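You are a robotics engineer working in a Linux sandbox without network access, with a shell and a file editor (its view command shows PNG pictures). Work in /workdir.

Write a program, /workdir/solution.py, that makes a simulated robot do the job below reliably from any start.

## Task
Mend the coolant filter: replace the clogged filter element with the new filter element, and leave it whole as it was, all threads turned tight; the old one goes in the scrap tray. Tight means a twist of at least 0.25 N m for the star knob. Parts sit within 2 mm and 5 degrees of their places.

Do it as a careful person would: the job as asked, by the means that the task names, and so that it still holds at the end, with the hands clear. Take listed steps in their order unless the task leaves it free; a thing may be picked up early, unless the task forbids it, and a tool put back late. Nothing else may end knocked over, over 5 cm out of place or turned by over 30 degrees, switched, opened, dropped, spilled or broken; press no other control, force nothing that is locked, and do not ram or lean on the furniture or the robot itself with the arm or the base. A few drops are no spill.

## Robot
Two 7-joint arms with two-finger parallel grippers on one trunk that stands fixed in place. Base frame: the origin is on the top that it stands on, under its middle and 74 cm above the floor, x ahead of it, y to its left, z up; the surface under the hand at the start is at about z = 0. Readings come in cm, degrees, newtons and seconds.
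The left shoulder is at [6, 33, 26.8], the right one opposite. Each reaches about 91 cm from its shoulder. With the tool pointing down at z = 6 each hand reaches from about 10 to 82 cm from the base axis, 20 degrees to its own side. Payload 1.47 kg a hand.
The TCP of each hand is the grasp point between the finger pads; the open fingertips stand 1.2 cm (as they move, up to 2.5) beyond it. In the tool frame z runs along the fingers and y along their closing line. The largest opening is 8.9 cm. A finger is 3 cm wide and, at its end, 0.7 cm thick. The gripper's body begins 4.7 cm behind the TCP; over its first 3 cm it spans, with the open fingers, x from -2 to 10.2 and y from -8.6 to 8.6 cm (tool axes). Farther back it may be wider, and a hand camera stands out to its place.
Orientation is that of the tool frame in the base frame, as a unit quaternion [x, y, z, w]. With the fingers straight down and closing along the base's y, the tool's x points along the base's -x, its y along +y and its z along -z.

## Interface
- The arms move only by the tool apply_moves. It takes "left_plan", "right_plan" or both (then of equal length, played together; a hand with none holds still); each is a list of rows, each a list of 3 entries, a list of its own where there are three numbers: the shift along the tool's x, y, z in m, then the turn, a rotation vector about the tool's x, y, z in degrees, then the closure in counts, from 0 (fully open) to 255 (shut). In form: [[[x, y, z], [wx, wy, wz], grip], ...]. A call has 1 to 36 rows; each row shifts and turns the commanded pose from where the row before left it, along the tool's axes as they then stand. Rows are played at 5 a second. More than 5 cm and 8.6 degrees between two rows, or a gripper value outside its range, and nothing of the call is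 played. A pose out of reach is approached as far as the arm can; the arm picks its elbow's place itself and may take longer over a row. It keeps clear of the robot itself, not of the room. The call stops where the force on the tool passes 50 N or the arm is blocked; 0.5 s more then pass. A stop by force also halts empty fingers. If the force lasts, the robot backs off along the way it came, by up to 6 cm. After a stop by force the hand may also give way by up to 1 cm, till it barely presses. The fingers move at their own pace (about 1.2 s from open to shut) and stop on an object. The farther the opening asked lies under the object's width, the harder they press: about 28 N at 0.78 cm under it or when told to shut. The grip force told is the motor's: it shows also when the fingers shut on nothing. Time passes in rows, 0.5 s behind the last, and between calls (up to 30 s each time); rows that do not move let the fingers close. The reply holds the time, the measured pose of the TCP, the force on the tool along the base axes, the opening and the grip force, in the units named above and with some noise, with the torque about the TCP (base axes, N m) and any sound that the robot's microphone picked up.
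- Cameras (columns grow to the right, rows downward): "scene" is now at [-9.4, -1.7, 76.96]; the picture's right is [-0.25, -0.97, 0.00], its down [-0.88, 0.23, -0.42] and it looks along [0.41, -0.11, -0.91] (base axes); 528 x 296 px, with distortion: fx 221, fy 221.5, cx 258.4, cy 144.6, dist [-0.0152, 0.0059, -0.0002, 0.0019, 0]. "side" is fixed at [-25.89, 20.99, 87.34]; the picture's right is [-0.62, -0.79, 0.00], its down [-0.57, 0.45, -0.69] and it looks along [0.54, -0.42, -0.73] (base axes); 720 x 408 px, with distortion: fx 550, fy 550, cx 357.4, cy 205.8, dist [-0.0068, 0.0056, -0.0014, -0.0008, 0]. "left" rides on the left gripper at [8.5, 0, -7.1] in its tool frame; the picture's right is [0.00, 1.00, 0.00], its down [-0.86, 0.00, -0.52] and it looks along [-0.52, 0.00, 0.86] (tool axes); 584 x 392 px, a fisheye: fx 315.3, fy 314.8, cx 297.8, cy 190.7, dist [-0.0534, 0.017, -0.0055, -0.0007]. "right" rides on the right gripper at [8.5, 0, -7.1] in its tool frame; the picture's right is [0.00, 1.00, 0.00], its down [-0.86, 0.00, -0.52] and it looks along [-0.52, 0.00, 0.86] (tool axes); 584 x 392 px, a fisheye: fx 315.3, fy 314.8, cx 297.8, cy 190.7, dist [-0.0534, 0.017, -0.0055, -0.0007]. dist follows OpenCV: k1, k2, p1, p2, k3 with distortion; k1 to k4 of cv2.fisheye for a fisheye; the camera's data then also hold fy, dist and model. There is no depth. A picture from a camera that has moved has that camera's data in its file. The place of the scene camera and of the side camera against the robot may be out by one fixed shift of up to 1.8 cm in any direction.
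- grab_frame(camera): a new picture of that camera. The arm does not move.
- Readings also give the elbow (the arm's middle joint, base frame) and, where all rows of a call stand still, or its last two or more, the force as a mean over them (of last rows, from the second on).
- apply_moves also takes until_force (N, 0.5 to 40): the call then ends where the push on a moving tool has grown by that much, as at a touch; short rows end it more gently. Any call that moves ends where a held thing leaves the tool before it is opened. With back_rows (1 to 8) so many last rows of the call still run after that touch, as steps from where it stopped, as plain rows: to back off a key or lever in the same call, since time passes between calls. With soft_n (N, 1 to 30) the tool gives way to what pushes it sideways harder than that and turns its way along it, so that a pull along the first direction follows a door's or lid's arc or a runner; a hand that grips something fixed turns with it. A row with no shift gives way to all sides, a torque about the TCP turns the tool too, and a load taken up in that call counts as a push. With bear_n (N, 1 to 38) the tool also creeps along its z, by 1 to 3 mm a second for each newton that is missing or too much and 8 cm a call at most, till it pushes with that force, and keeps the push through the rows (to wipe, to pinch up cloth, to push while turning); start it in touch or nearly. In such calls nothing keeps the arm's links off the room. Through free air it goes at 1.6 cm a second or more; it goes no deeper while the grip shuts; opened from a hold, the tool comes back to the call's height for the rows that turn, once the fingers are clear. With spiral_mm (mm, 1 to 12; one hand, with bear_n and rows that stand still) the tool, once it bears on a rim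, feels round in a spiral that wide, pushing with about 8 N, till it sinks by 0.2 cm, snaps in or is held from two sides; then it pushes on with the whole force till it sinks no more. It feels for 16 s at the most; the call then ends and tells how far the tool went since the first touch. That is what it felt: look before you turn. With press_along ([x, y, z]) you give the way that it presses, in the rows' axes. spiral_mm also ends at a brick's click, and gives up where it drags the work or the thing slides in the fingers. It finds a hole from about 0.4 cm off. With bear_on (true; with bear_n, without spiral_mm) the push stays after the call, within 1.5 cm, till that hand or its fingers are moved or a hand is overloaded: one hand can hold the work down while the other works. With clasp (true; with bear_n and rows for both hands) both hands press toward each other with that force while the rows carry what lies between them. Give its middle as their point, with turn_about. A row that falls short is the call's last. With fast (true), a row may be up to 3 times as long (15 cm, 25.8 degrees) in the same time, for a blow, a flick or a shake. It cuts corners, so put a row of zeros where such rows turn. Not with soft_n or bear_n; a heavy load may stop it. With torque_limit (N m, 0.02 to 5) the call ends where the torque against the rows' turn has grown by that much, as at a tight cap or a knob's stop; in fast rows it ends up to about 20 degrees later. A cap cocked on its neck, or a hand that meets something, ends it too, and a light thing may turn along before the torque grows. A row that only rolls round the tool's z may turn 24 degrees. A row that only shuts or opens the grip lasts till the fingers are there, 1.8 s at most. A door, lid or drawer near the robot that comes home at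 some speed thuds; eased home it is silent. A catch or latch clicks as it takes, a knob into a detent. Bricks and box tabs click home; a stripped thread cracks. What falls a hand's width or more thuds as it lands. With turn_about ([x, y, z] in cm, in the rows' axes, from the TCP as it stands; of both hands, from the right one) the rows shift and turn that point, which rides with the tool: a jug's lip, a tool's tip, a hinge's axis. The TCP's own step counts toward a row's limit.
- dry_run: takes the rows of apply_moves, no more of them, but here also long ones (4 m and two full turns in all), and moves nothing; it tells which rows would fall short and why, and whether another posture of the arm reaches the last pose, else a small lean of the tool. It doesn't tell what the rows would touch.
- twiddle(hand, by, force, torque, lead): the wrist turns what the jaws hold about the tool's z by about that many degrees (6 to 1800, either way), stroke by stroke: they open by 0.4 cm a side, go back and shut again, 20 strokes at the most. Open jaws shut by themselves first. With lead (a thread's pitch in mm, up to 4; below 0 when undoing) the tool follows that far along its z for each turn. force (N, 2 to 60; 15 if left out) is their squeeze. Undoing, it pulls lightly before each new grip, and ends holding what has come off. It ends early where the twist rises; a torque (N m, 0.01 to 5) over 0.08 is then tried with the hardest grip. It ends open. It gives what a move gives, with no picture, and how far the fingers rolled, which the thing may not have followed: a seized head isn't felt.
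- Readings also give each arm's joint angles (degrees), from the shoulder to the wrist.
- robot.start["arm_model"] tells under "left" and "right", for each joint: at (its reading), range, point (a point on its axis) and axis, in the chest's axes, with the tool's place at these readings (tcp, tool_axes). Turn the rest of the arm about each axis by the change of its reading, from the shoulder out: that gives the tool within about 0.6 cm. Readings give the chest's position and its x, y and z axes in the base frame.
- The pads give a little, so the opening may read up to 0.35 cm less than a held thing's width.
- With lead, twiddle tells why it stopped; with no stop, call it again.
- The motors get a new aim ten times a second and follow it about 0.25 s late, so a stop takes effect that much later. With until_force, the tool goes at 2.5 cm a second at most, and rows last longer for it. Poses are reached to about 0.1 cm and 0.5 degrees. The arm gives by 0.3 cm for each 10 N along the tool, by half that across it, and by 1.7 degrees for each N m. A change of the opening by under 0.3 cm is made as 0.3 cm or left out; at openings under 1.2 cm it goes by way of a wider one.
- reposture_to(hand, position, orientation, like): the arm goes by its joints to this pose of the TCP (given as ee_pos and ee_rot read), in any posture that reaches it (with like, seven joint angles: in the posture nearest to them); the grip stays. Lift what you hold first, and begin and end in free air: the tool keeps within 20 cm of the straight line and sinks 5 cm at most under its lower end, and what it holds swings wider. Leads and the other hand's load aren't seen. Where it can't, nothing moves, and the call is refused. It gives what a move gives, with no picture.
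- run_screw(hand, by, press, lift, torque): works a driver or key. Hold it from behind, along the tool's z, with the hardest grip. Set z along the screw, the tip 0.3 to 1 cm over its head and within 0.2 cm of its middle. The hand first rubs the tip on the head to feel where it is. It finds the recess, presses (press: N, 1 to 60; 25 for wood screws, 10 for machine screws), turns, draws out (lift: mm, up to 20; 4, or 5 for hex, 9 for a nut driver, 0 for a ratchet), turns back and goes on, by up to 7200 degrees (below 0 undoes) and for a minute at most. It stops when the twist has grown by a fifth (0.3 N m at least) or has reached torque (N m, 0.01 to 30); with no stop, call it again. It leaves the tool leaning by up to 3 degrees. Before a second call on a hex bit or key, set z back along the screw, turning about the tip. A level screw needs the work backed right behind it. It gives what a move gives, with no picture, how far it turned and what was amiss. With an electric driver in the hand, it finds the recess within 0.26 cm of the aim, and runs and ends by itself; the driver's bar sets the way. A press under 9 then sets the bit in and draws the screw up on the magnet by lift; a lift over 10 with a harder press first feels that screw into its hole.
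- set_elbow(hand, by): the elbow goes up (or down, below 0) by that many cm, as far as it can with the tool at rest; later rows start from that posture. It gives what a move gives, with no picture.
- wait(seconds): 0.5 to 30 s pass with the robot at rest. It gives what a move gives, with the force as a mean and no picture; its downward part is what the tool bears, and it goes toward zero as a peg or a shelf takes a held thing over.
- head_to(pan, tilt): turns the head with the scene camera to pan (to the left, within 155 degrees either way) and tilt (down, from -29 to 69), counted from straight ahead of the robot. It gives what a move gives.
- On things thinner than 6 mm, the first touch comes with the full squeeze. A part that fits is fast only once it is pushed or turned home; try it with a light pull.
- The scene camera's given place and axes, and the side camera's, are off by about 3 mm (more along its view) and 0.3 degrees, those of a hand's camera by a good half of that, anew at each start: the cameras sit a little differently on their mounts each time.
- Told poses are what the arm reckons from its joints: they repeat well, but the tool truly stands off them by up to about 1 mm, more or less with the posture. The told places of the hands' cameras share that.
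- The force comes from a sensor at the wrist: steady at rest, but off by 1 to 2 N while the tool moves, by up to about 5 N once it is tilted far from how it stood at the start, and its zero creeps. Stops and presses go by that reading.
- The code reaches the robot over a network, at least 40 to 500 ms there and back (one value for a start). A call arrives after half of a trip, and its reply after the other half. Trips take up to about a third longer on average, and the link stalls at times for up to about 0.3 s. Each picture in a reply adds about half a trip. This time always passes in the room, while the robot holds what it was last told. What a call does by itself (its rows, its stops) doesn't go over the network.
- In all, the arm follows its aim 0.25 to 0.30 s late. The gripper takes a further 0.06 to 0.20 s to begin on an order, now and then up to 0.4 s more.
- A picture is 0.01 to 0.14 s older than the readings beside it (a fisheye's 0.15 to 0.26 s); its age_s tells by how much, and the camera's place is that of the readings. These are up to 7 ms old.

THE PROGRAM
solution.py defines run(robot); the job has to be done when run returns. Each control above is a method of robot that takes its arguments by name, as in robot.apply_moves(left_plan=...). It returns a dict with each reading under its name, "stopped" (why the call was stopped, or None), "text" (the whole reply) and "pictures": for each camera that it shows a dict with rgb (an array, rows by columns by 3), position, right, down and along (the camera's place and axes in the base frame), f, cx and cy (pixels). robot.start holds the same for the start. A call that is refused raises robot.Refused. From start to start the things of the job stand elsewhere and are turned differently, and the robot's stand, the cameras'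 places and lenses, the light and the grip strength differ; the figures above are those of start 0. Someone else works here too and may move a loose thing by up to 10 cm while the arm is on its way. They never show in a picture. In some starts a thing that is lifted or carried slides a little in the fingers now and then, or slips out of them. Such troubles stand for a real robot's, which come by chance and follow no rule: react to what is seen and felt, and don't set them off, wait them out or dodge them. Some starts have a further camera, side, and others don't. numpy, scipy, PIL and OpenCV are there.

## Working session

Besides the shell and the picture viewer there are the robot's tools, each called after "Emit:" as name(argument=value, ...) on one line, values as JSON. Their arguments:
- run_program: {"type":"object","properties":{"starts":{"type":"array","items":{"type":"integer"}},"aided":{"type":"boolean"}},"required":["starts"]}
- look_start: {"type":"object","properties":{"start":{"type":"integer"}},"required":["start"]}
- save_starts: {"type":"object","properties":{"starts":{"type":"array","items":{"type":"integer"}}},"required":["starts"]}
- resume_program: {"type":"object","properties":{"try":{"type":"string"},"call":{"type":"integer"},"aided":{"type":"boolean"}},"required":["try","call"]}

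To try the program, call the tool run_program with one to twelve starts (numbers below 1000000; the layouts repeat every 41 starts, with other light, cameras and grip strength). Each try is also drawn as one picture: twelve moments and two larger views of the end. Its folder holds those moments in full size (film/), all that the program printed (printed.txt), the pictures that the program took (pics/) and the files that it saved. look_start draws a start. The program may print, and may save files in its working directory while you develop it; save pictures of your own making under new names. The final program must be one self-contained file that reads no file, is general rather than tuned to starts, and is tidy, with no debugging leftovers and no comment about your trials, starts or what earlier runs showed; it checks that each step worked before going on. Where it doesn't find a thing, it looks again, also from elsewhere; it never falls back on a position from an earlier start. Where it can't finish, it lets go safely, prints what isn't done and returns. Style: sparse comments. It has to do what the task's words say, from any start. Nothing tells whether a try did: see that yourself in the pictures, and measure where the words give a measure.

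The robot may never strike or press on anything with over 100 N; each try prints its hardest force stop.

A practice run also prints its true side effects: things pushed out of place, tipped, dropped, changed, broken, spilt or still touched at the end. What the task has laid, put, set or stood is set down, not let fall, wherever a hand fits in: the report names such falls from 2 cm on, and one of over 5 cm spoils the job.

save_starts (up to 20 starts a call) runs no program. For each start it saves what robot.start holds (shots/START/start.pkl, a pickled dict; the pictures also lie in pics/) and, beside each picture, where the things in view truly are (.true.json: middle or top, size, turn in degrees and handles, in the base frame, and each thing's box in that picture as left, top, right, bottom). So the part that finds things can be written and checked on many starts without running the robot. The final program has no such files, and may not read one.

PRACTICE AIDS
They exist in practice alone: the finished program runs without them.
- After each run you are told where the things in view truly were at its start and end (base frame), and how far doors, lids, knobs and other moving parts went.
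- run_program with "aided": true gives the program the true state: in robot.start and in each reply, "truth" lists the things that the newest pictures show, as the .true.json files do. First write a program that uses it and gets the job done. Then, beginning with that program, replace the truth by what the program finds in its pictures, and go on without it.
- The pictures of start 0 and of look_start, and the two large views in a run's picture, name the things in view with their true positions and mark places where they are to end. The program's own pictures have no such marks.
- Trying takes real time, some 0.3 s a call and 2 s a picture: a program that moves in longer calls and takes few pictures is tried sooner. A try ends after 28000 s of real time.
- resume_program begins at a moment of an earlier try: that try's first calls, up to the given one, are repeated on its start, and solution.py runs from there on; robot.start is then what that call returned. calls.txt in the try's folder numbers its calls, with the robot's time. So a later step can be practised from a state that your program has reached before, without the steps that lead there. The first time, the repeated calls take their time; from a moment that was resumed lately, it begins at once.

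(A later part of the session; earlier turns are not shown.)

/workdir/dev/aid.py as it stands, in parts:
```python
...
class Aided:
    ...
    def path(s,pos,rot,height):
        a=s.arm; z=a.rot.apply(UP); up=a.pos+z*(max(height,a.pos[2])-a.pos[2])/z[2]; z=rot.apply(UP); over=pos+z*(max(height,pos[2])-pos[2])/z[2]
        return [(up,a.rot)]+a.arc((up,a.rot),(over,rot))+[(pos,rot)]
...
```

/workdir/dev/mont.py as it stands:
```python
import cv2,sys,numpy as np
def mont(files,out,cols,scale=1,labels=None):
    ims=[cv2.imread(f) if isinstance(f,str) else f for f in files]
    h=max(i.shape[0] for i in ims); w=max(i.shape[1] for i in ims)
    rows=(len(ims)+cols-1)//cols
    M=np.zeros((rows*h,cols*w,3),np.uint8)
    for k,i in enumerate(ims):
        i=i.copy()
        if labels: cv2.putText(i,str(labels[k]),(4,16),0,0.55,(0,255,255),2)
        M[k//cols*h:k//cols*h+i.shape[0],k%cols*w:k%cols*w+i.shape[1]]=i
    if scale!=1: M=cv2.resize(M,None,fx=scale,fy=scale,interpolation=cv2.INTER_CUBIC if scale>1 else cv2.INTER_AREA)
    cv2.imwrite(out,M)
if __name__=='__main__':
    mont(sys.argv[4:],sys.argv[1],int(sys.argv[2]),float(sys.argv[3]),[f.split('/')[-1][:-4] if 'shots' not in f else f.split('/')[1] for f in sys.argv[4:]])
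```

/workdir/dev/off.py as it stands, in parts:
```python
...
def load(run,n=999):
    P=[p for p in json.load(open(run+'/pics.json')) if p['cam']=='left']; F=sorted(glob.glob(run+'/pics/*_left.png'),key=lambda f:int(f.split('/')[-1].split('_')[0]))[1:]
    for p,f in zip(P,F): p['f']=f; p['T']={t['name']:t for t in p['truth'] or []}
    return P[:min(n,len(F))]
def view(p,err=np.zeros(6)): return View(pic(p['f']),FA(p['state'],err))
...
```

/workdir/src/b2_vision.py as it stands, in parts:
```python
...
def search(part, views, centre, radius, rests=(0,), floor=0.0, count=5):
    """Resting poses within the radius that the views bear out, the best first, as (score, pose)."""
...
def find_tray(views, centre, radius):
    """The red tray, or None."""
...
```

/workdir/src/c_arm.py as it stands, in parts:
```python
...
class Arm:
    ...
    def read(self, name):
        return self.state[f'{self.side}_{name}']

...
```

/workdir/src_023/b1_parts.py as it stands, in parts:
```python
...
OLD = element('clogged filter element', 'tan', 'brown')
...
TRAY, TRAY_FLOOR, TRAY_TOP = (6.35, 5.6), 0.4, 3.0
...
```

Emit:
run_program(starts=[134,135,136,137,138,139,140,141,142,143,144,145], aided=true)

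```text
start 134: the program ran to its end; ended at 634 s after 294 calls; force stops 0; side effects: none; picture: runs/026_start134/film.png
truly, at the start (base frame, cm): new filter element middle [10.3, -13.8, 3.2], turned -79.0 degrees; filter bowl middle [24.5, -5.5, 8.1], turned -90.0 degrees; sealing collar middle [24.5, -5.5, 13.2], turned -90.0 degrees; star knob middle [24.5, -5.5, 14.8], turned -90.0 degrees; filter scrap top [25.4, -26.3, 0.4], turned -105.0 degrees; white air tube middle [33.5, -47.3, 0.4]; white plug middle [47.9, -47.5, 0.6], turned -90.0 degrees; red air tube middle [33.5, -52.8, 0.4]; red plug middle [47.9, -53.0, 0.6], turned -90.0 degrees; yellow air tube middle [33.5, -58.3, 0.4]; yellow plug middle [47.9, -58.5, 0.6], turned -90.0 degrees; white plug middle [19.1, -47.5, 0.6], turned -90.0 degrees; scrap tray middle [25.4, -26.3, 1.5], turned -105.0 degrees; leaflet middle [55.1, -6.0, 13.3], turned -74.0 degrees; red plug middle [19.1, -53.0, 0.6], turned -90.0 degrees; yellow plug middle [19.1, -58.5, 0.6], turned -90.0 degrees
truly, at the end (base frame, cm): new filter element middle [24.5, -5.5, 7.3], turned -57.0 degrees; filter bowl middle [24.5, -5.5, 8.1], turned -75.0 degrees; sealing collar middle [24.5, -5.6, 13.2], turned -28.0 degrees; star knob middle [24.5, -5.5, 14.8], turned 44.0 degrees; clogged filter element middle [25.5, -26.5, 3.6], turned -98.0 degrees; filter scrap top [25.4, -26.4, 0.4], turned -105.0 degrees; scrap tray middle [25.4, -26.4, 1.5], turned -105.0 degrees; leaflet middle [55.1, -6.0, 13.3], turned -74.0 degrees; white plug middle [19.1, -47.5, 0.6], turned -90.0 degrees; white air tube middle [33.5, -47.3, 0.4]; red plug middle [19.1, -53.0, 0.6], turned -90.0 degrees
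The filter has its new element, and the knob is tight.

start 135: the program ran to its end; ended at 647 s after 362 calls; force stops 0; side effects: none; picture: runs/026_start135/film.png
truly, at the start (base frame, cm): new filter element middle [10.0, -12.0, 3.2], turned -170.0 degrees; filter bowl middle [29.5, -10.5, 8.1], turned -90.0 degrees; sealing collar middle [29.5, -10.5, 13.2], turned -90.0 degrees; star knob middle [29.5, -10.5, 14.8], turned -90.0 degrees; filter scrap top [27.6, -31.1, 0.4], turned -41.0 degrees; leaflet middle [55.2, -16.1, 13.3], turned -71.0 degrees; white air tube middle [38.5, -52.3, 0.4]; red air tube middle [38.5, -57.8, 0.4]; yellow air tube middle [38.5, -63.3, 0.4]; white plug middle [52.9, -52.5, 0.6], turned -90.0 degrees; red plug middle [52.9, -58.0, 0.6], turned -90.0 degrees; white plug middle [24.1, -52.5, 0.6], turned -90.0 degrees; red plug middle [24.1, -58.0, 0.6], turned -90.0 degrees; yellow plug middle [52.9, -63.5, 0.6], turned -90.0 degrees
truly, at the end (base frame, cm): new filter element middle [29.5, -10.5, 7.3], turned -141.0 degrees; filter bowl middle [29.5, -10.5, 8.1], turned -95.0 degrees; sealing collar middle [29.5, -10.4, 13.2], turned -85.0 degrees; star knob middle [29.5, -10.5, 14.8], turned 45.0 degrees; clogged filter element middle [27.5, -31.5, 3.6], turned -100.0 degrees; filter scrap top [27.6, -31.2, 0.4], turned -41.0 degrees; scrap tray middle [27.6, -31.2, 1.5], turned -41.0 degrees; leaflet middle [55.2, -16.1, 13.3], turned -71.0 degrees; white plug middle [24.1, -52.5, 0.6], turned -90.0 degrees
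The filter has its new element, and the knob is tight.

start 136: the program ran to its end; ended at 538 s after 310 calls; force stops 0; side effects: none; picture: runs/026_start136/film.png
truly, at the start (base frame, cm): new filter element middle [1.3, -12.7, 3.2], turned 65.0 degrees; filter bowl middle [19.5, -0.5, 8.1], turned -90.0 degrees; sealing collar middle [19.5, -0.5, 13.2], turned -90.0 degrees; star knob middle [19.5, -0.5, 14.8], turned -90.0 degrees; filter scrap top [18.2, -21.7, 0.4], turned -99.0 degrees; white plug middle [42.9, -42.5, 0.6], turned -90.0 degrees; red plug middle [42.9, -48.0, 0.6], turned -90.0 degrees; white air tube middle [28.5, -42.3, 0.4]; yellow plug middle [42.9, -53.5, 0.6], turned -90.0 degrees; red air tube middle [28.5, -47.8, 0.4]; leaflet middle [55.6, 0.9, 13.3], turned -89.0 degrees; yellow air tube middle [28.5, -53.3, 0.4]; scrap tray middle [18.2, -21.7, 1.5], turned -99.0 degrees
truly, at the end (base frame, cm): new filter element middle [19.5, -0.5, 7.3], turned 67.0 degrees; filter bowl middle [19.5, -0.5, 8.1], turned -90.0 degrees; sealing collar middle [19.6, -0.5, 13.2], turned -91.0 degrees; star knob middle [19.5, -0.5, 14.8], turned 44.0 degrees; clogged filter element middle [18.1, -22.0, 3.6], turned -100.0 degrees; filter scrap top [18.2, -21.8, 0.4], turned -99.0 degrees; scrap tray middle [18.2, -21.8, 1.5], turned -99.0 degrees; white air tube middle [28.5, -42.3, 0.4]; white plug middle [14.1, -42.5, 0.6], turned -90.0 degrees; red air tube middle [28.5, -47.8, 0.4]; red plug middle [14.1, -48.0, 0.6], turned -90.0 degrees; white plug middle [42.9, -42.5, 0.6], turned -90.0 degrees; leaflet middle [55.6, 0.9, 13.3], turned -89.0 degrees
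The filter has its new element, and the knob is tight.

start 137: the program ran to its end; ended at 615 s after 343 calls; force stops 0; side effects: none; picture: runs/026_start137/film.png
truly, at the start (base frame, cm): new filter element middle [28.1, -19.1, 3.2], turned -91.0 degrees; filter bowl middle [14.1, -0.7, 8.1], turned -45.0 degrees; sealing collar middle [14.1, -0.7, 13.2], turned -45.0 degrees; star knob middle [14.1, -0.7, 14.8], turned -45.0 degrees; filter scrap top [27.5, 6.1, 0.4], turned -36.0 degrees; leaflet middle [46.8, 19.1, 13.3], turned -50.0 degrees; white plug middle [40.0, -34.2, 0.6], turned -45.0 degrees; white air tube middle [50.1, -23.9, 0.4]; red plug middle [43.9, -38.1, 0.6], turned -45.0 degrees; red air tube middle [54.0, -27.8, 0.4]; yellow plug middle [47.8, -42.0, 0.6], turned -45.0 degrees; yellow air tube middle [57.8, -31.7, 0.4]; scrap tray middle [27.5, 6.1, 1.5], turned -36.0 degrees; white plug middle [60.4, -13.8, 0.6], turned -45.0 degrees; red plug middle [64.3, -17.7, 0.6], turned -45.0 degrees
truly, at the end (base frame, cm): new filter element middle [14.2, -0.7, 7.3], turned -100.0 degrees; filter bowl middle [14.2, -0.7, 8.1], turned -42.0 degrees; sealing collar middle [14.2, -0.7, 13.2], turned -53.0 degrees; star knob middle [14.1, -0.7, 14.8], turned 91.0 degrees; clogged filter element middle [28.3, 6.4, 3.6], turned -19.0 degrees; filter scrap top [27.7, 6.0, 0.4], turned -36.0 degrees; scrap tray middle [27.7, 6.0, 1.5], turned -36.0 degrees; leaflet middle [46.8, 19.1, 13.3], turned -50.0 degrees
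Trying again: the left arm was stopped on its way
The filter has its new element, and the knob is tight.

start 138: the program ran to its end; ended at 620 s after 309 calls; force stops 0; side effects: none; picture: runs/026_start138/film.png
truly, at the start (base frame, cm): new filter element middle [4.6, -18.4, 3.2], turned 53.0 degrees; filter bowl middle [24.5, -5.5, 8.1], turned -90.0 degrees; sealing collar middle [24.5, -5.5, 13.2], turned -90.0 degrees; star knob middle [24.5, -5.5, 14.8], turned -90.0 degrees; filter scrap top [32.9, -25.5, 0.4], turned -105.0 degrees; leaflet middle [57.3, -9.6, 13.3], turned -75.0 degrees; red air tube middle [33.5, -52.8, 0.4]; yellow air tube middle [33.5, -58.3, 0.4]; white air tube middle [33.5, -47.3, 0.4]; red plug middle [47.9, -53.0, 0.6], turned -90.0 degrees; yellow plug middle [47.9, -58.5, 0.6], turned -90.0 degrees; white plug middle [47.9, -47.5, 0.6], turned -90.0 degrees; red plug middle [19.1, -53.0, 0.6], turned -90.0 degrees; yellow plug middle [19.1, -58.5, 0.6], turned -90.0 degrees; white plug middle [19.1, -47.5, 0.6], turned -90.0 degrees; scrap tray middle [32.9, -25.5, 1.5], turned -105.0 degrees
truly, at the end (base frame, cm): new filter element middle [24.5, -5.5, 7.3], turned 36.0 degrees; filter bowl middle [24.5, -5.5, 8.1], turned -91.0 degrees; sealing collar middle [24.6, -5.5, 13.2], turned -87.0 degrees; star knob middle [24.5, -5.5, 14.8], turned -56.0 degrees; clogged filter element middle [33.0, -26.1, 3.6], turned -90.0 degrees; filter scrap top [32.9, -25.6, 0.4], turned -105.0 degrees; scrap tray middle [32.9, -25.6, 1.5], turned -105.0 degrees; leaflet middle [57.3, -9.6, 13.3], turned -75.0 degrees; white air tube middle [33.5, -47.3, 0.4]; white plug middle [19.1, -47.5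, 0.6], turned -90.0 degrees
The filter has its new element, and the knob is tight.

start 139: the program ran to its end; ended at 544 s after 303 calls; force stops 0; side effects: none; picture: runs/026_start139/film.png
truly, at the start (base frame, cm): new filter element middle [8.0, -8.2, 3.2], turned 127.0 degrees; filter bowl middle [24.5, -5.5, 8.1], turned -90.0 degrees; sealing collar middle [24.5, -5.5, 13.2], turned -90.0 degrees; star knob middle [24.5, -5.5, 14.8], turned -90.0 degrees; filter scrap top [31.0, -22.0, 0.4], turned -103.0 degrees; leaflet middle [57.3, -11.4, 13.3], turned -78.0 degrees; white plug middle [47.9, -47.5, 0.6], turned -90.0 degrees; red plug middle [47.9, -53.0, 0.6], turned -90.0 degrees; white air tube middle [33.5, -47.3, 0.4]; red air tube middle [33.5, -52.8, 0.4]; yellow plug middle [47.9, -58.5, 0.6], turned -90.0 degrees; yellow air tube middle [33.5, -58.3, 0.4]
truly, at the end (base frame, cm): new filter element middle [24.5, -5.5, 7.3], turned 149.0 degrees; filter bowl middle [24.5, -5.5, 8.1], turned -91.0 degrees; sealing collar middle [24.5, -5.6, 13.2], turned -72.0 degrees; star knob middle [24.5, -5.5, 14.8], turned 44.0 degrees; clogged filter element middle [31.5, -22.6, 3.6], turned -91.0 degrees; filter scrap top [31.1, -22.1, 0.4], turned -103.0 degrees; scrap tray middle [31.1, -22.1, 1.5], turned -103.0 degrees; leaflet middle [57.3, -11.4, 13.3], turned -78.0 degrees; white air tube middle [33.5, -47.3, 0.4]; white plug middle [19.1, -47.5, 0.6], turned -90.0 degrees
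The filter has its new element, and the knob is tight.

start 140: the program ran to its end; ended at 535 s after 305 calls; force stops 0; side effects: none; picture: runs/026_start140/film.png
truly, at the start (base frame, cm): new filter element middle [1.2, -20.7, 3.2], turned -29.0 degrees; filter bowl middle [19.5, -0.5, 8.1], turned -90.0 degrees; sealing collar middle [19.5, -0.5, 13.2], turned -90.0 degrees; star knob middle [19.5, -0.5, 14.8], turned -90.0 degrees; filter scrap top [29.8, -15.7, 0.4], turned -55.0 degrees; scrap tray middle [29.8, -15.7, 1.5], turned -55.0 degrees; leaflet middle [56.8, -16.1, 13.3], turned -90.0 degrees; yellow plug middle [42.9, -53.5, 0.6], turned -90.0 degrees; red plug middle [42.9, -48.0, 0.6], turned -90.0 degrees; yellow air tube middle [28.5, -53.3, 0.4]; white plug middle [42.9, -42.5, 0.6], turned -90.0 degrees
truly, at the end (base frame, cm): new filter element middle [19.5, -0.5, 7.3], turned -77.0 degrees; filter bowl middle [19.5, -0.5, 8.1], turned -90.0 degrees; sealing collar middle [19.5, -0.5, 13.2], turned -91.0 degrees; star knob middle [19.5, -0.5, 14.8], turned 43.0 degrees; clogged filter element middle [30.1, -16.0, 3.6], turned -86.0 degrees; filter scrap top [29.9, -15.8, 0.4], turned -55.0 degrees; scrap tray middle [29.9, -15.8, 1.5], turned -55.0 degrees; leaflet middle [56.8, -16.1, 13.3], turned -90.0 degrees; white air tube middle [28.5, -42.3, 0.4]; white plug middle [42.9, -42.5, 0.6], turned -90.0 degrees; white plug middle [14.1, -42.5, 0.6], turned -90.0 degrees; red air tube middle [28.5, -47.8, 0.4]
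The filter has its new element, and the knob is tight.

start 141: the program ran to its end; ended at 565 s after 313 calls; force stops 0; side effects: none; picture: runs/026_start141/film.png
truly, at the start (base frame, cm): new filter element middle [43.1, 49.1, 3.2], turned -96.0 degrees; filter bowl middle [29.5, 49.5, 8.1], turned -90.0 degrees; sealing collar middle [29.5, 49.5, 13.2], turned -90.0 degrees; star knob middle [29.5, 49.5, 14.8], turned -90.0 degrees; filter scrap top [23.9, 29.5, 0.4], turned -124.0 degrees; red plug middle [24.1, 2.0, 0.6], turned -90.0 degrees; red air tube middle [38.5, 2.2, 0.4]; white plug middle [24.1, 7.5, 0.6], turned -90.0 degrees; white air tube middle [38.5, 7.7, 0.4]; yellow plug middle [24.1, -3.5, 0.6], turned -90.0 degrees; yellow air tube middle [38.5, -3.3, 0.4]; scrap tray middle [23.9, 29.5, 1.5], turned -124.0 degrees; red plug middle [52.9, 2.0, 0.6], turned -90.0 degrees; white plug middle [52.9, 7.5, 0.6], turned -90.0 degrees; leaflet middle [62.7, 41.6, 13.3], turned -96.0 degrees; yellow plug middle [52.9, -3.5, 0.6], turned -90.0 degrees
truly, at the end (base frame, cm): new filter element middle [29.6, 49.5, 7.3], turned -83.0 degrees; filter bowl middle [29.5, 49.5, 8.1], turned -90.0 degrees; sealing collar middle [29.5, 49.5, 13.2], turned -89.0 degrees; star knob middle [29.5, 49.5, 14.8], turned 66.0 degrees; clogged filter element middle [24.8, 29.2, 3.6], turned -133.0 degrees; filter scrap top [24.1, 29.5, 0.4], turned -124.0 degrees; scrap tray middle [24.1, 29.5, 1.5], turned -124.0 degrees; white air tube middle [38.5, 7.7, 0.4]; white plug middle [24.1, 7.5, 0.6], turned -90.0 degrees; leaflet middle [62.7, 41.6, 13.3], turned -96.0 degrees; red air tube middle [38.5, 2.2, 0.4]; red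 plug middle [24.1, 2.0, 0.6], turned -90.0 degrees; white plug middle [52.9, 7.5, 0.6], turned -90.0 degrees; yellow air tube middle [38.5, -3.3, 0.4]; red plug middle [52.9, 2.0, 0.6], turned -90.0 degrees; yellow plug middle [24.1, -3.5, 0.6], turned -90.0 degrees
The filter has its new element, and the knob is tight.

start 142: the program ran to its end; ended at 553 s after 303 calls; force stops 0; side effects: none; picture: runs/026_start142/film.png
truly, at the start (base frame, cm): new filter element middle [14.2, -15.1, 3.2], turned 135.0 degrees; filter bowl middle [14.1, -0.7, 8.1], turned -45.0 degrees; sealing collar middle [14.1, -0.7, 13.2], turned -45.0 degrees; star knob middle [14.1, -0.7, 14.8], turned -45.0 degrees; filter scrap top [32.8, -2.6, 0.4], turned -24.0 degrees; leaflet middle [47.4, 18.0, 13.3], turned -49.0 degrees; scrap tray middle [32.8, -2.6, 1.5], turned -24.0 degrees; white plug middle [40.0, -34.2, 0.6], turned -45.0 degrees; white air tube middle [50.1, -23.9, 0.4]; red plug middle [43.9, -38.1, 0.6], turned -45.0 degrees
truly, at the end (base frame, cm): new filter element middle [14.2, -0.7, 7.3], turned 140.0 degrees; filter bowl middle [14.2, -0.7, 8.1], turned -44.0 degrees; sealing collar middle [14.1, -0.7, 13.2], turned -56.0 degrees; star knob middle [14.1, -0.7, 14.8], turned 79.0 degrees; clogged filter element middle [33.2, -2.7, 3.6], turned -21.0 degrees; filter scrap top [32.9, -2.8, 0.4], turned -24.0 degrees; scrap tray middle [32.9, -2.8, 1.5], turned -24.0 degrees; leaflet middle [47.4, 18.0, 13.3], turned -49.0 degrees; white air tube middle [50.1, -23.9, 0.4]; white plug middle [60.4, -13.8, 0.6], turned -45.0 degrees; white plug middle [40.0, -34.2, 0.6], turned -45.0 degrees; red air tube middle [54.0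, -27.8, 0.4]
The filter has its new element, and the knob is tight.

start 143: the program ran to its end; ended at 609 s after 339 calls; force stops 0; side effects: none; picture: runs/026_start143/film.png
truly, at the start (base frame, cm): new filter element middle [40.3, -18.0, 3.2], turned 116.0 degrees; filter bowl middle [29.5, -10.5, 8.1], turned -90.0 degrees; sealing collar middle [29.5, -10.5, 13.2], turned -90.0 degrees; star knob middle [29.5, -10.5, 14.8], turned -90.0 degrees; filter scrap top [26.8, -31.4, 0.4], turned -109.0 degrees; white air tube middle [38.5, -52.3, 0.4]; red air tube middle [38.5, -57.8, 0.4]; white plug middle [52.9, -52.5, 0.6], turned -90.0 degrees; yellow air tube middle [38.5, -63.3, 0.4]; red plug middle [52.9, -58.0, 0.6], turned -90.0 degrees; white plug middle [24.1, -52.5, 0.6], turned -90.0 degrees; red plug middle [24.1, -58.0, 0.6], turned -90.0 degrees; yellow plug middle [52.9, -63.5, 0.6], turned -90.0 degrees; yellow plug middle [24.1, -63.5, 0.6], turned -90.0 degrees; scrap tray middle [26.8, -31.4, 1.5], turned -109.0 degrees
truly, at the end (base frame, cm): new filter element middle [29.5, -10.5, 7.3], turned 109.0 degrees; filter bowl middle [29.5, -10.5, 8.1], turned -90.0 degrees; sealing collar middle [29.5, -10.5, 13.2], turned -84.0 degrees; star knob middle [29.5, -10.5, 14.8], turned 50.0 degrees; clogged filter element middle [27.0, -32.1, 3.6], turned -100.0 degrees; filter scrap top [26.8, -31.5, 0.4], turned -109.0 degrees; scrap tray middle [26.8, -31.5, 1.5], turned -109.0 degrees; white plug middle [24.1, -52.5, 0.6], turned -90.0 degrees
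The filter has its new element, and the knob is tight.

start 144: the program ran to its end; ended at 602 s after 302 calls; force stops 0; side effects: none; picture: runs/026_start144/film.png
truly, at the start (base frame, cm): new filter element middle [11.4, -6.5, 3.2], turned -19.0 degrees; filter bowl middle [24.5, -5.5, 8.1], turned -90.0 degrees; sealing collar middle [24.5, -5.5, 13.2], turned -90.0 degrees; star knob middle [24.5, -5.5, 14.8], turned -90.0 degrees; filter scrap top [33.4, -23.8, 0.4], turned -116.0 degrees; white air tube middle [33.5, -47.3, 0.4]; red air tube middle [33.5, -52.8, 0.4]; white plug middle [47.9, -47.5, 0.6], turned -90.0 degrees; red plug middle [47.9, -53.0, 0.6], turned -90.0 degrees; scrap tray middle [33.4, -23.8, 1.5], turned -116.0 degrees; yellow air tube middle [33.5, -58.3, 0.4]; white plug middle [19.1, -47.5, 0.6], turned -90.0 degrees; red plug middle [19.1, -53.0, 0.6], turned -90.0 degrees; yellow plug middle [47.9, -58.5, 0.6], turned -90.0 degrees; leaflet middle [58.6, -14.2, 13.3], turned -87.0 degrees; yellow plug middle [19.1, -58.5, 0.6], turned -90.0 degrees
truly, at the end (base frame, cm): new filter element middle [24.5, -5.5, 7.3], turned 3.0 degrees; filter bowl middle [24.5, -5.5, 8.1], turned -90.0 degrees; sealing collar middle [24.5, -5.5, 13.2], turned -88.0 degrees; star knob middle [24.5, -5.5, 14.8], turned 45.0 degrees; clogged filter element middle [33.5, -24.6, 3.6], turned -89.0 degrees; filter scrap top [33.4, -23.9, 0.4], turned -116.0 degrees; scrap tray middle [33.4, -23.9, 1.5], turned -116.0 degrees; leaflet middle [58.6, -14.2, 13.3], turned -87.0 degrees; white air tube middle [33.5, -47.3, 0.4]; white plug middle [19.1, -47.5, 0.6], turned -90.0 degrees
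The filter has its new element, and the knob is tight.

start 145: the program ran to its end; ended at 546 s after 312 calls; force stops 0; side effects: none; picture: runs/026_start145/film.png
truly, at the start (base frame, cm): new filter element middle [5.7, -8.5, 3.2], turned 156.0 degrees; filter bowl middle [17.7, -4.2, 8.1], turned -45.0 degrees; sealing collar middle [17.7, -4.2, 13.2], turned -45.0 degrees; star knob middle [17.7, -4.2, 14.8], turned -45.0 degrees; filter scrap top [30.5, -17.3, 0.4], turned -74.0 degrees; leaflet middle [45.1, 15.4, 13.3], turned -61.0 degrees; scrap tray middle [30.5, -17.3, 1.5], turned -74.0 degrees; red plug middle [47.5, -41.6, 0.6], turned -45.0 degrees; yellow plug middle [51.3, -45.5, 0.6], turned -45.0 degrees; white plug middle [43.6, -37.8, 0.6], turned -45.0 degrees
truly, at the end (base frame, cm): new filter element middle [17.6, -4.2, 7.3], turned 180.0 degrees; filter bowl middle [17.6, -4.3, 8.1], turned -38.0 degrees; sealing collar middle [17.6, -4.3, 13.2], turned -51.0 degrees; star knob middle [17.7, -4.2, 14.8], turned 89.0 degrees; clogged filter element middle [30.8, -17.7, 3.6], turned -37.0 degrees; filter scrap top [30.5, -17.4, 0.4], turned -74.0 degrees; scrap tray middle [30.5, -17.4, 1.5], turned -74.0 degrees; white plug middle [43.6, -37.8, 0.6], turned -45.0 degrees; white air tube middle [53.6, -27.4, 0.4]; leaflet middle [45.1, 15.4, 13.3], turned -61.0 degrees; red plug middle [47.5, -41.6, 0.6], turned -45.0 degrees; red air tube middle [57.5, -31.3, 0.4]; white plug middle [63.9, -17.4, 0.6], turned -45.0 degrees
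The filter has its new element, and the knob is tight.
```

```bash
cd /workdir; for r in 134 135 136 137 138 139 140 141 142 143 144 145; do grep -v 'confirm.*True\|took\|STEP\|tray\|axis\|planned\|END\|has its new\|inspect' runs/026_start$r/notes.txt | grep -v '  load.*[0-9]  $' | cut -c1-125 | head -6 | sed "s/^/$r /"; done; grep -l 'leant\|blocked' runs/026_*/log.txt; python3 - <<'E'
import re,glob
for f in sorted(glob.glob('/workdir/runs/026_*/log.txt')):
    L=[l for l in open(f) if 'screw_on' in l and 'torque_limit' in l]
    sp=sum('spiral' in l for l in open(f))
    print(f[-16:-8],len(L),[re.search(r'Tz (\S+)',l)[1] for l in L[-2:]],'spirals',sp,end=' | ')
E
```

```text
135 [352 t621] seek clogged filter element [ 27.55 -31.54   3.61] err [ 0.05 -0.04  0.01] tilt 0/0
137 Trying again: the left arm was stopped on its way
137 [143 t263] seek filter bowl [14.14 -0.63  8.1 ] err [-0.06  0.07  0.  ] tilt 0/0
143 [329 t586] seek clogged filter element [ 26.89 -32.09   3.61] err [-0.11  0.01  0.01] tilt 0/0
144 [238 t455]   load sealing collar w 2.18 [24.55 -5.4  15.78] err [0.05 0.   0.08] tilt 5/0 SLID 
145 [119 t207]   load filter bowl w 5.73 [ 20.03 -21.04  11.4 ] err [-0.07 -0.04 -0.  ] tilt 0/0 SLID 
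145 [246 t402]   load sealing collar w 2.21 [17.68 -4.08 15.95] err [-0.12  0.12 -0.15] tilt 5/0 SLID 
start134 9 ['-0.17', '-0.21'] spirals 0 | start135 9 ['-0.12', '-0.14'] spirals 0 | start136 9 ['-0.14', '-0.15'] spirals 1 | start137 9 ['-0.19', '-0.24'] spirals 0 | start138 9 ['-0.13', '-0.08'] spirals 0 | start139 9 ['-0.2', '-0.23'] spirals 0 | start140 9 ['-0.26', '-0.1'] spirals 0 | start141 9 ['-0.33', '-0.16'] spirals 0 | start142 9 ['-0.16', '-0.12'] spirals 0 | start143 9 ['-0.11', '-0.15'] spirals 0 | start144 9 ['-0.2', '-0.2'] spirals 0 | start145 9 ['-0.2', '-0.05'] spirals 2 | 
```

```bash
cd /workdir && for r in 145 138; do grep 'screw_on' runs/026_start$r/log.txt | tail -5 | sed 's/ F \[[^]]*\]//; s/J \[[^]]*, \([-0-9]*\)\]/J7 \1/' | cut -c1-290; done; grep -n 'PIC' runs/026_start135/log.txt | tail -9 | cut -c1-80; python3 - <<'E'
import sys; sys.path.insert(0,'dev')
exec(open('dev/off.py').read())
ims=[]
for r in ('135','143'):
    P=load('runs/026_start'+r); p=[p for p in P if 'check_tray' in p['label']][0]; v=view(p,np.array(p['err'])); t=p['T']
    c=np.array(t['clogged filter element']['centre']); f=search(OLD,[v],c,1.5,OLD.rests,TRAY_FLOOR); tr=find_tray([v],np.array(t['scrap tray']['centre']),12)
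    print(r,p['state']['left_ee_pos'],[round(x[0],2) for x in f],tr and tr.middle,t['scrap tray']['centre']); ims.append(cv2.imread(p['f']))
cv2.imwrite('v/a.png',np.hstack(ims))
E
```

```text
301 grip<new_grip<screw_on<fit apply l  t 528.6 [17.61, -4.17, 16.41] Tz 0.0 w 3.81 28.0 J7 142 
302 screw_on<fit<one apply l {'torque_limit': 0.2} t 530.2 [17.63, -4.19, 16.39] Tz -0.2 w 3.81 28.2 J7 69 stopped in row 5 (left hand): the torque grew by the amount asked; the commanded pose is now the measured one
303 new_grip<screw_on<fit<one apply l  t 532.5 [17.66, -4.2, 16.36] Tz -0.01 w 5.41 0.0 J7 20 
304 grip<new_grip<screw_on<fit apply l  t 534.0 [17.6, -4.2, 16.36] Tz -0.01 w 3.81 27.6 J7 20 
305 screw_on<fit<one apply l {'torque_limit': 0.4} t 537.9 [17.6, -4.2, 16.36] Tz -0.05 w 3.81 27.8 J7 3 stopped in row 10 (left hand): the torque grew by the amount asked; the commanded pose is now the measured one
298 grip<new_grip<screw_on<fit apply l  t 600.5 [24.52, -5.51, 16.37] Tz 0.0 w 3.76 26.8 J7 101 
299 screw_on<fit<one apply l {'torque_limit': 0.2} t 602.4 [24.52, -5.53, 16.35] Tz -0.13 w 3.76 27.2 J7 20 stopped in row 5 (left hand): the torque grew by the amount asked; the commanded pose is now the measured one
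300 new_grip<screw_on<fit<one apply l  t 604.3 [24.52, -5.53, 16.35] Tz 0.0 w 5.4 0.0 J7 20 
301 grip<new_grip<screw_on<fit apply l  t 606.5 [24.52, -5.53, 16.35] Tz -0.01 w 3.76 27.3 J7 20 
302 screw_on<fit<one apply l {'torque_limit': 0.4} t 610.0 [24.52, -5.53, 16.34] Tz -0.08 w 3.76 27.3 J7 6 stopped in row 8 (left hand): the torque grew by the amount asked; the commanded pose is now the measured one
362:335 look<look_past_load<survey<seek PIC
364:338 look<look_past_load<survey<seek PIC
366:341 look<look_past_load<survey<seek PIC
368:344 look<inspect<seek<check_tray PIC
372:349 look<inspect<seek<check_tray PIC
374:352 look<inspect<seek<check_tray PIC
378:355 look<look_past_load<survey<check_tray PIC
380:358 look<look_past_load<survey<check_tray PIC
382:361 look<look_past_load<survey<check_tray PIC
135 [23.74, -20.04, 26.0] [] [ 27.6 -31.2   0.4] [27.6, -31.2, 1.5]
143 [23.14, -20.24, 25.92] [] [ 26.8 -31.5   0.4] [26.8, -31.5, 1.5]
```

View /workdir/v/a.png

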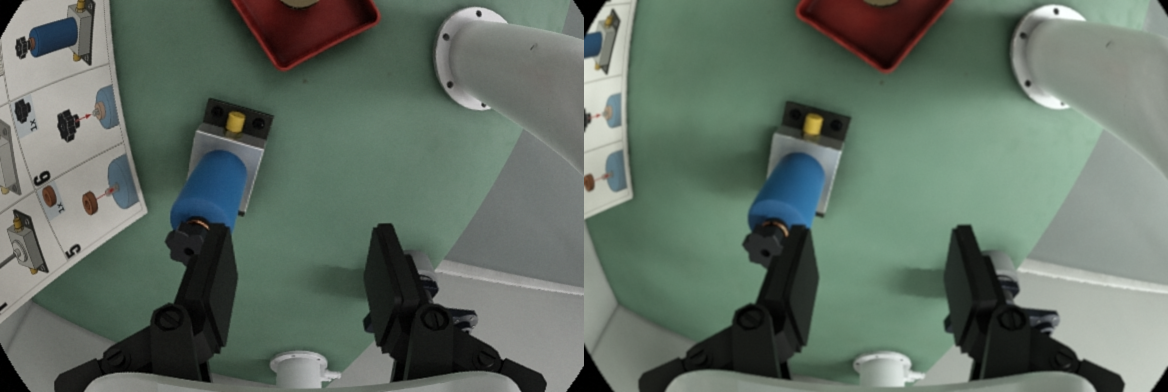

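```bash
cd /workdir; ls; ls src dev; wc -l src/*
```

```text
build.py
dev
my_k.png
my_plan.png
pics
runs
shots
solution.py
src
src_014
src_017
src_023
start0
v
dev:
aid.py
base.py
base1.py
cam.py
cf.py
cf2.py
cf3.py
col.py
crop.py
e24.py
e25.py
e26.py
e27.py
ed1.py
el1.py
el2.py
el3.py
el4.py
final_025.py
fk.py
fk2.py
fk3.py
hs.py
hull.py
inj.py
k1.py
k2.py
k3.py
k4.py
k5.py
kin.py
lg.sh
lst.py
mont.py
mv.py
off.py
show.sh
sim.py
sl.py
t1.py
tl.sh
v1.py
v2.py
v3.py
v4.py
v5.py
v6.py
v7.py
v8.py
v9.py
wb.py
wb2.py
wrap.py

src:
a_head.py
b1_parts.py
b2_vision.py
c_arm.py
d_job.py
   51 src/a_head.py
  120 src/b1_parts.py
  383 src/b2_vision.py
  215 src/c_arm.py
  838 src/d_job.py
 1607 total
```

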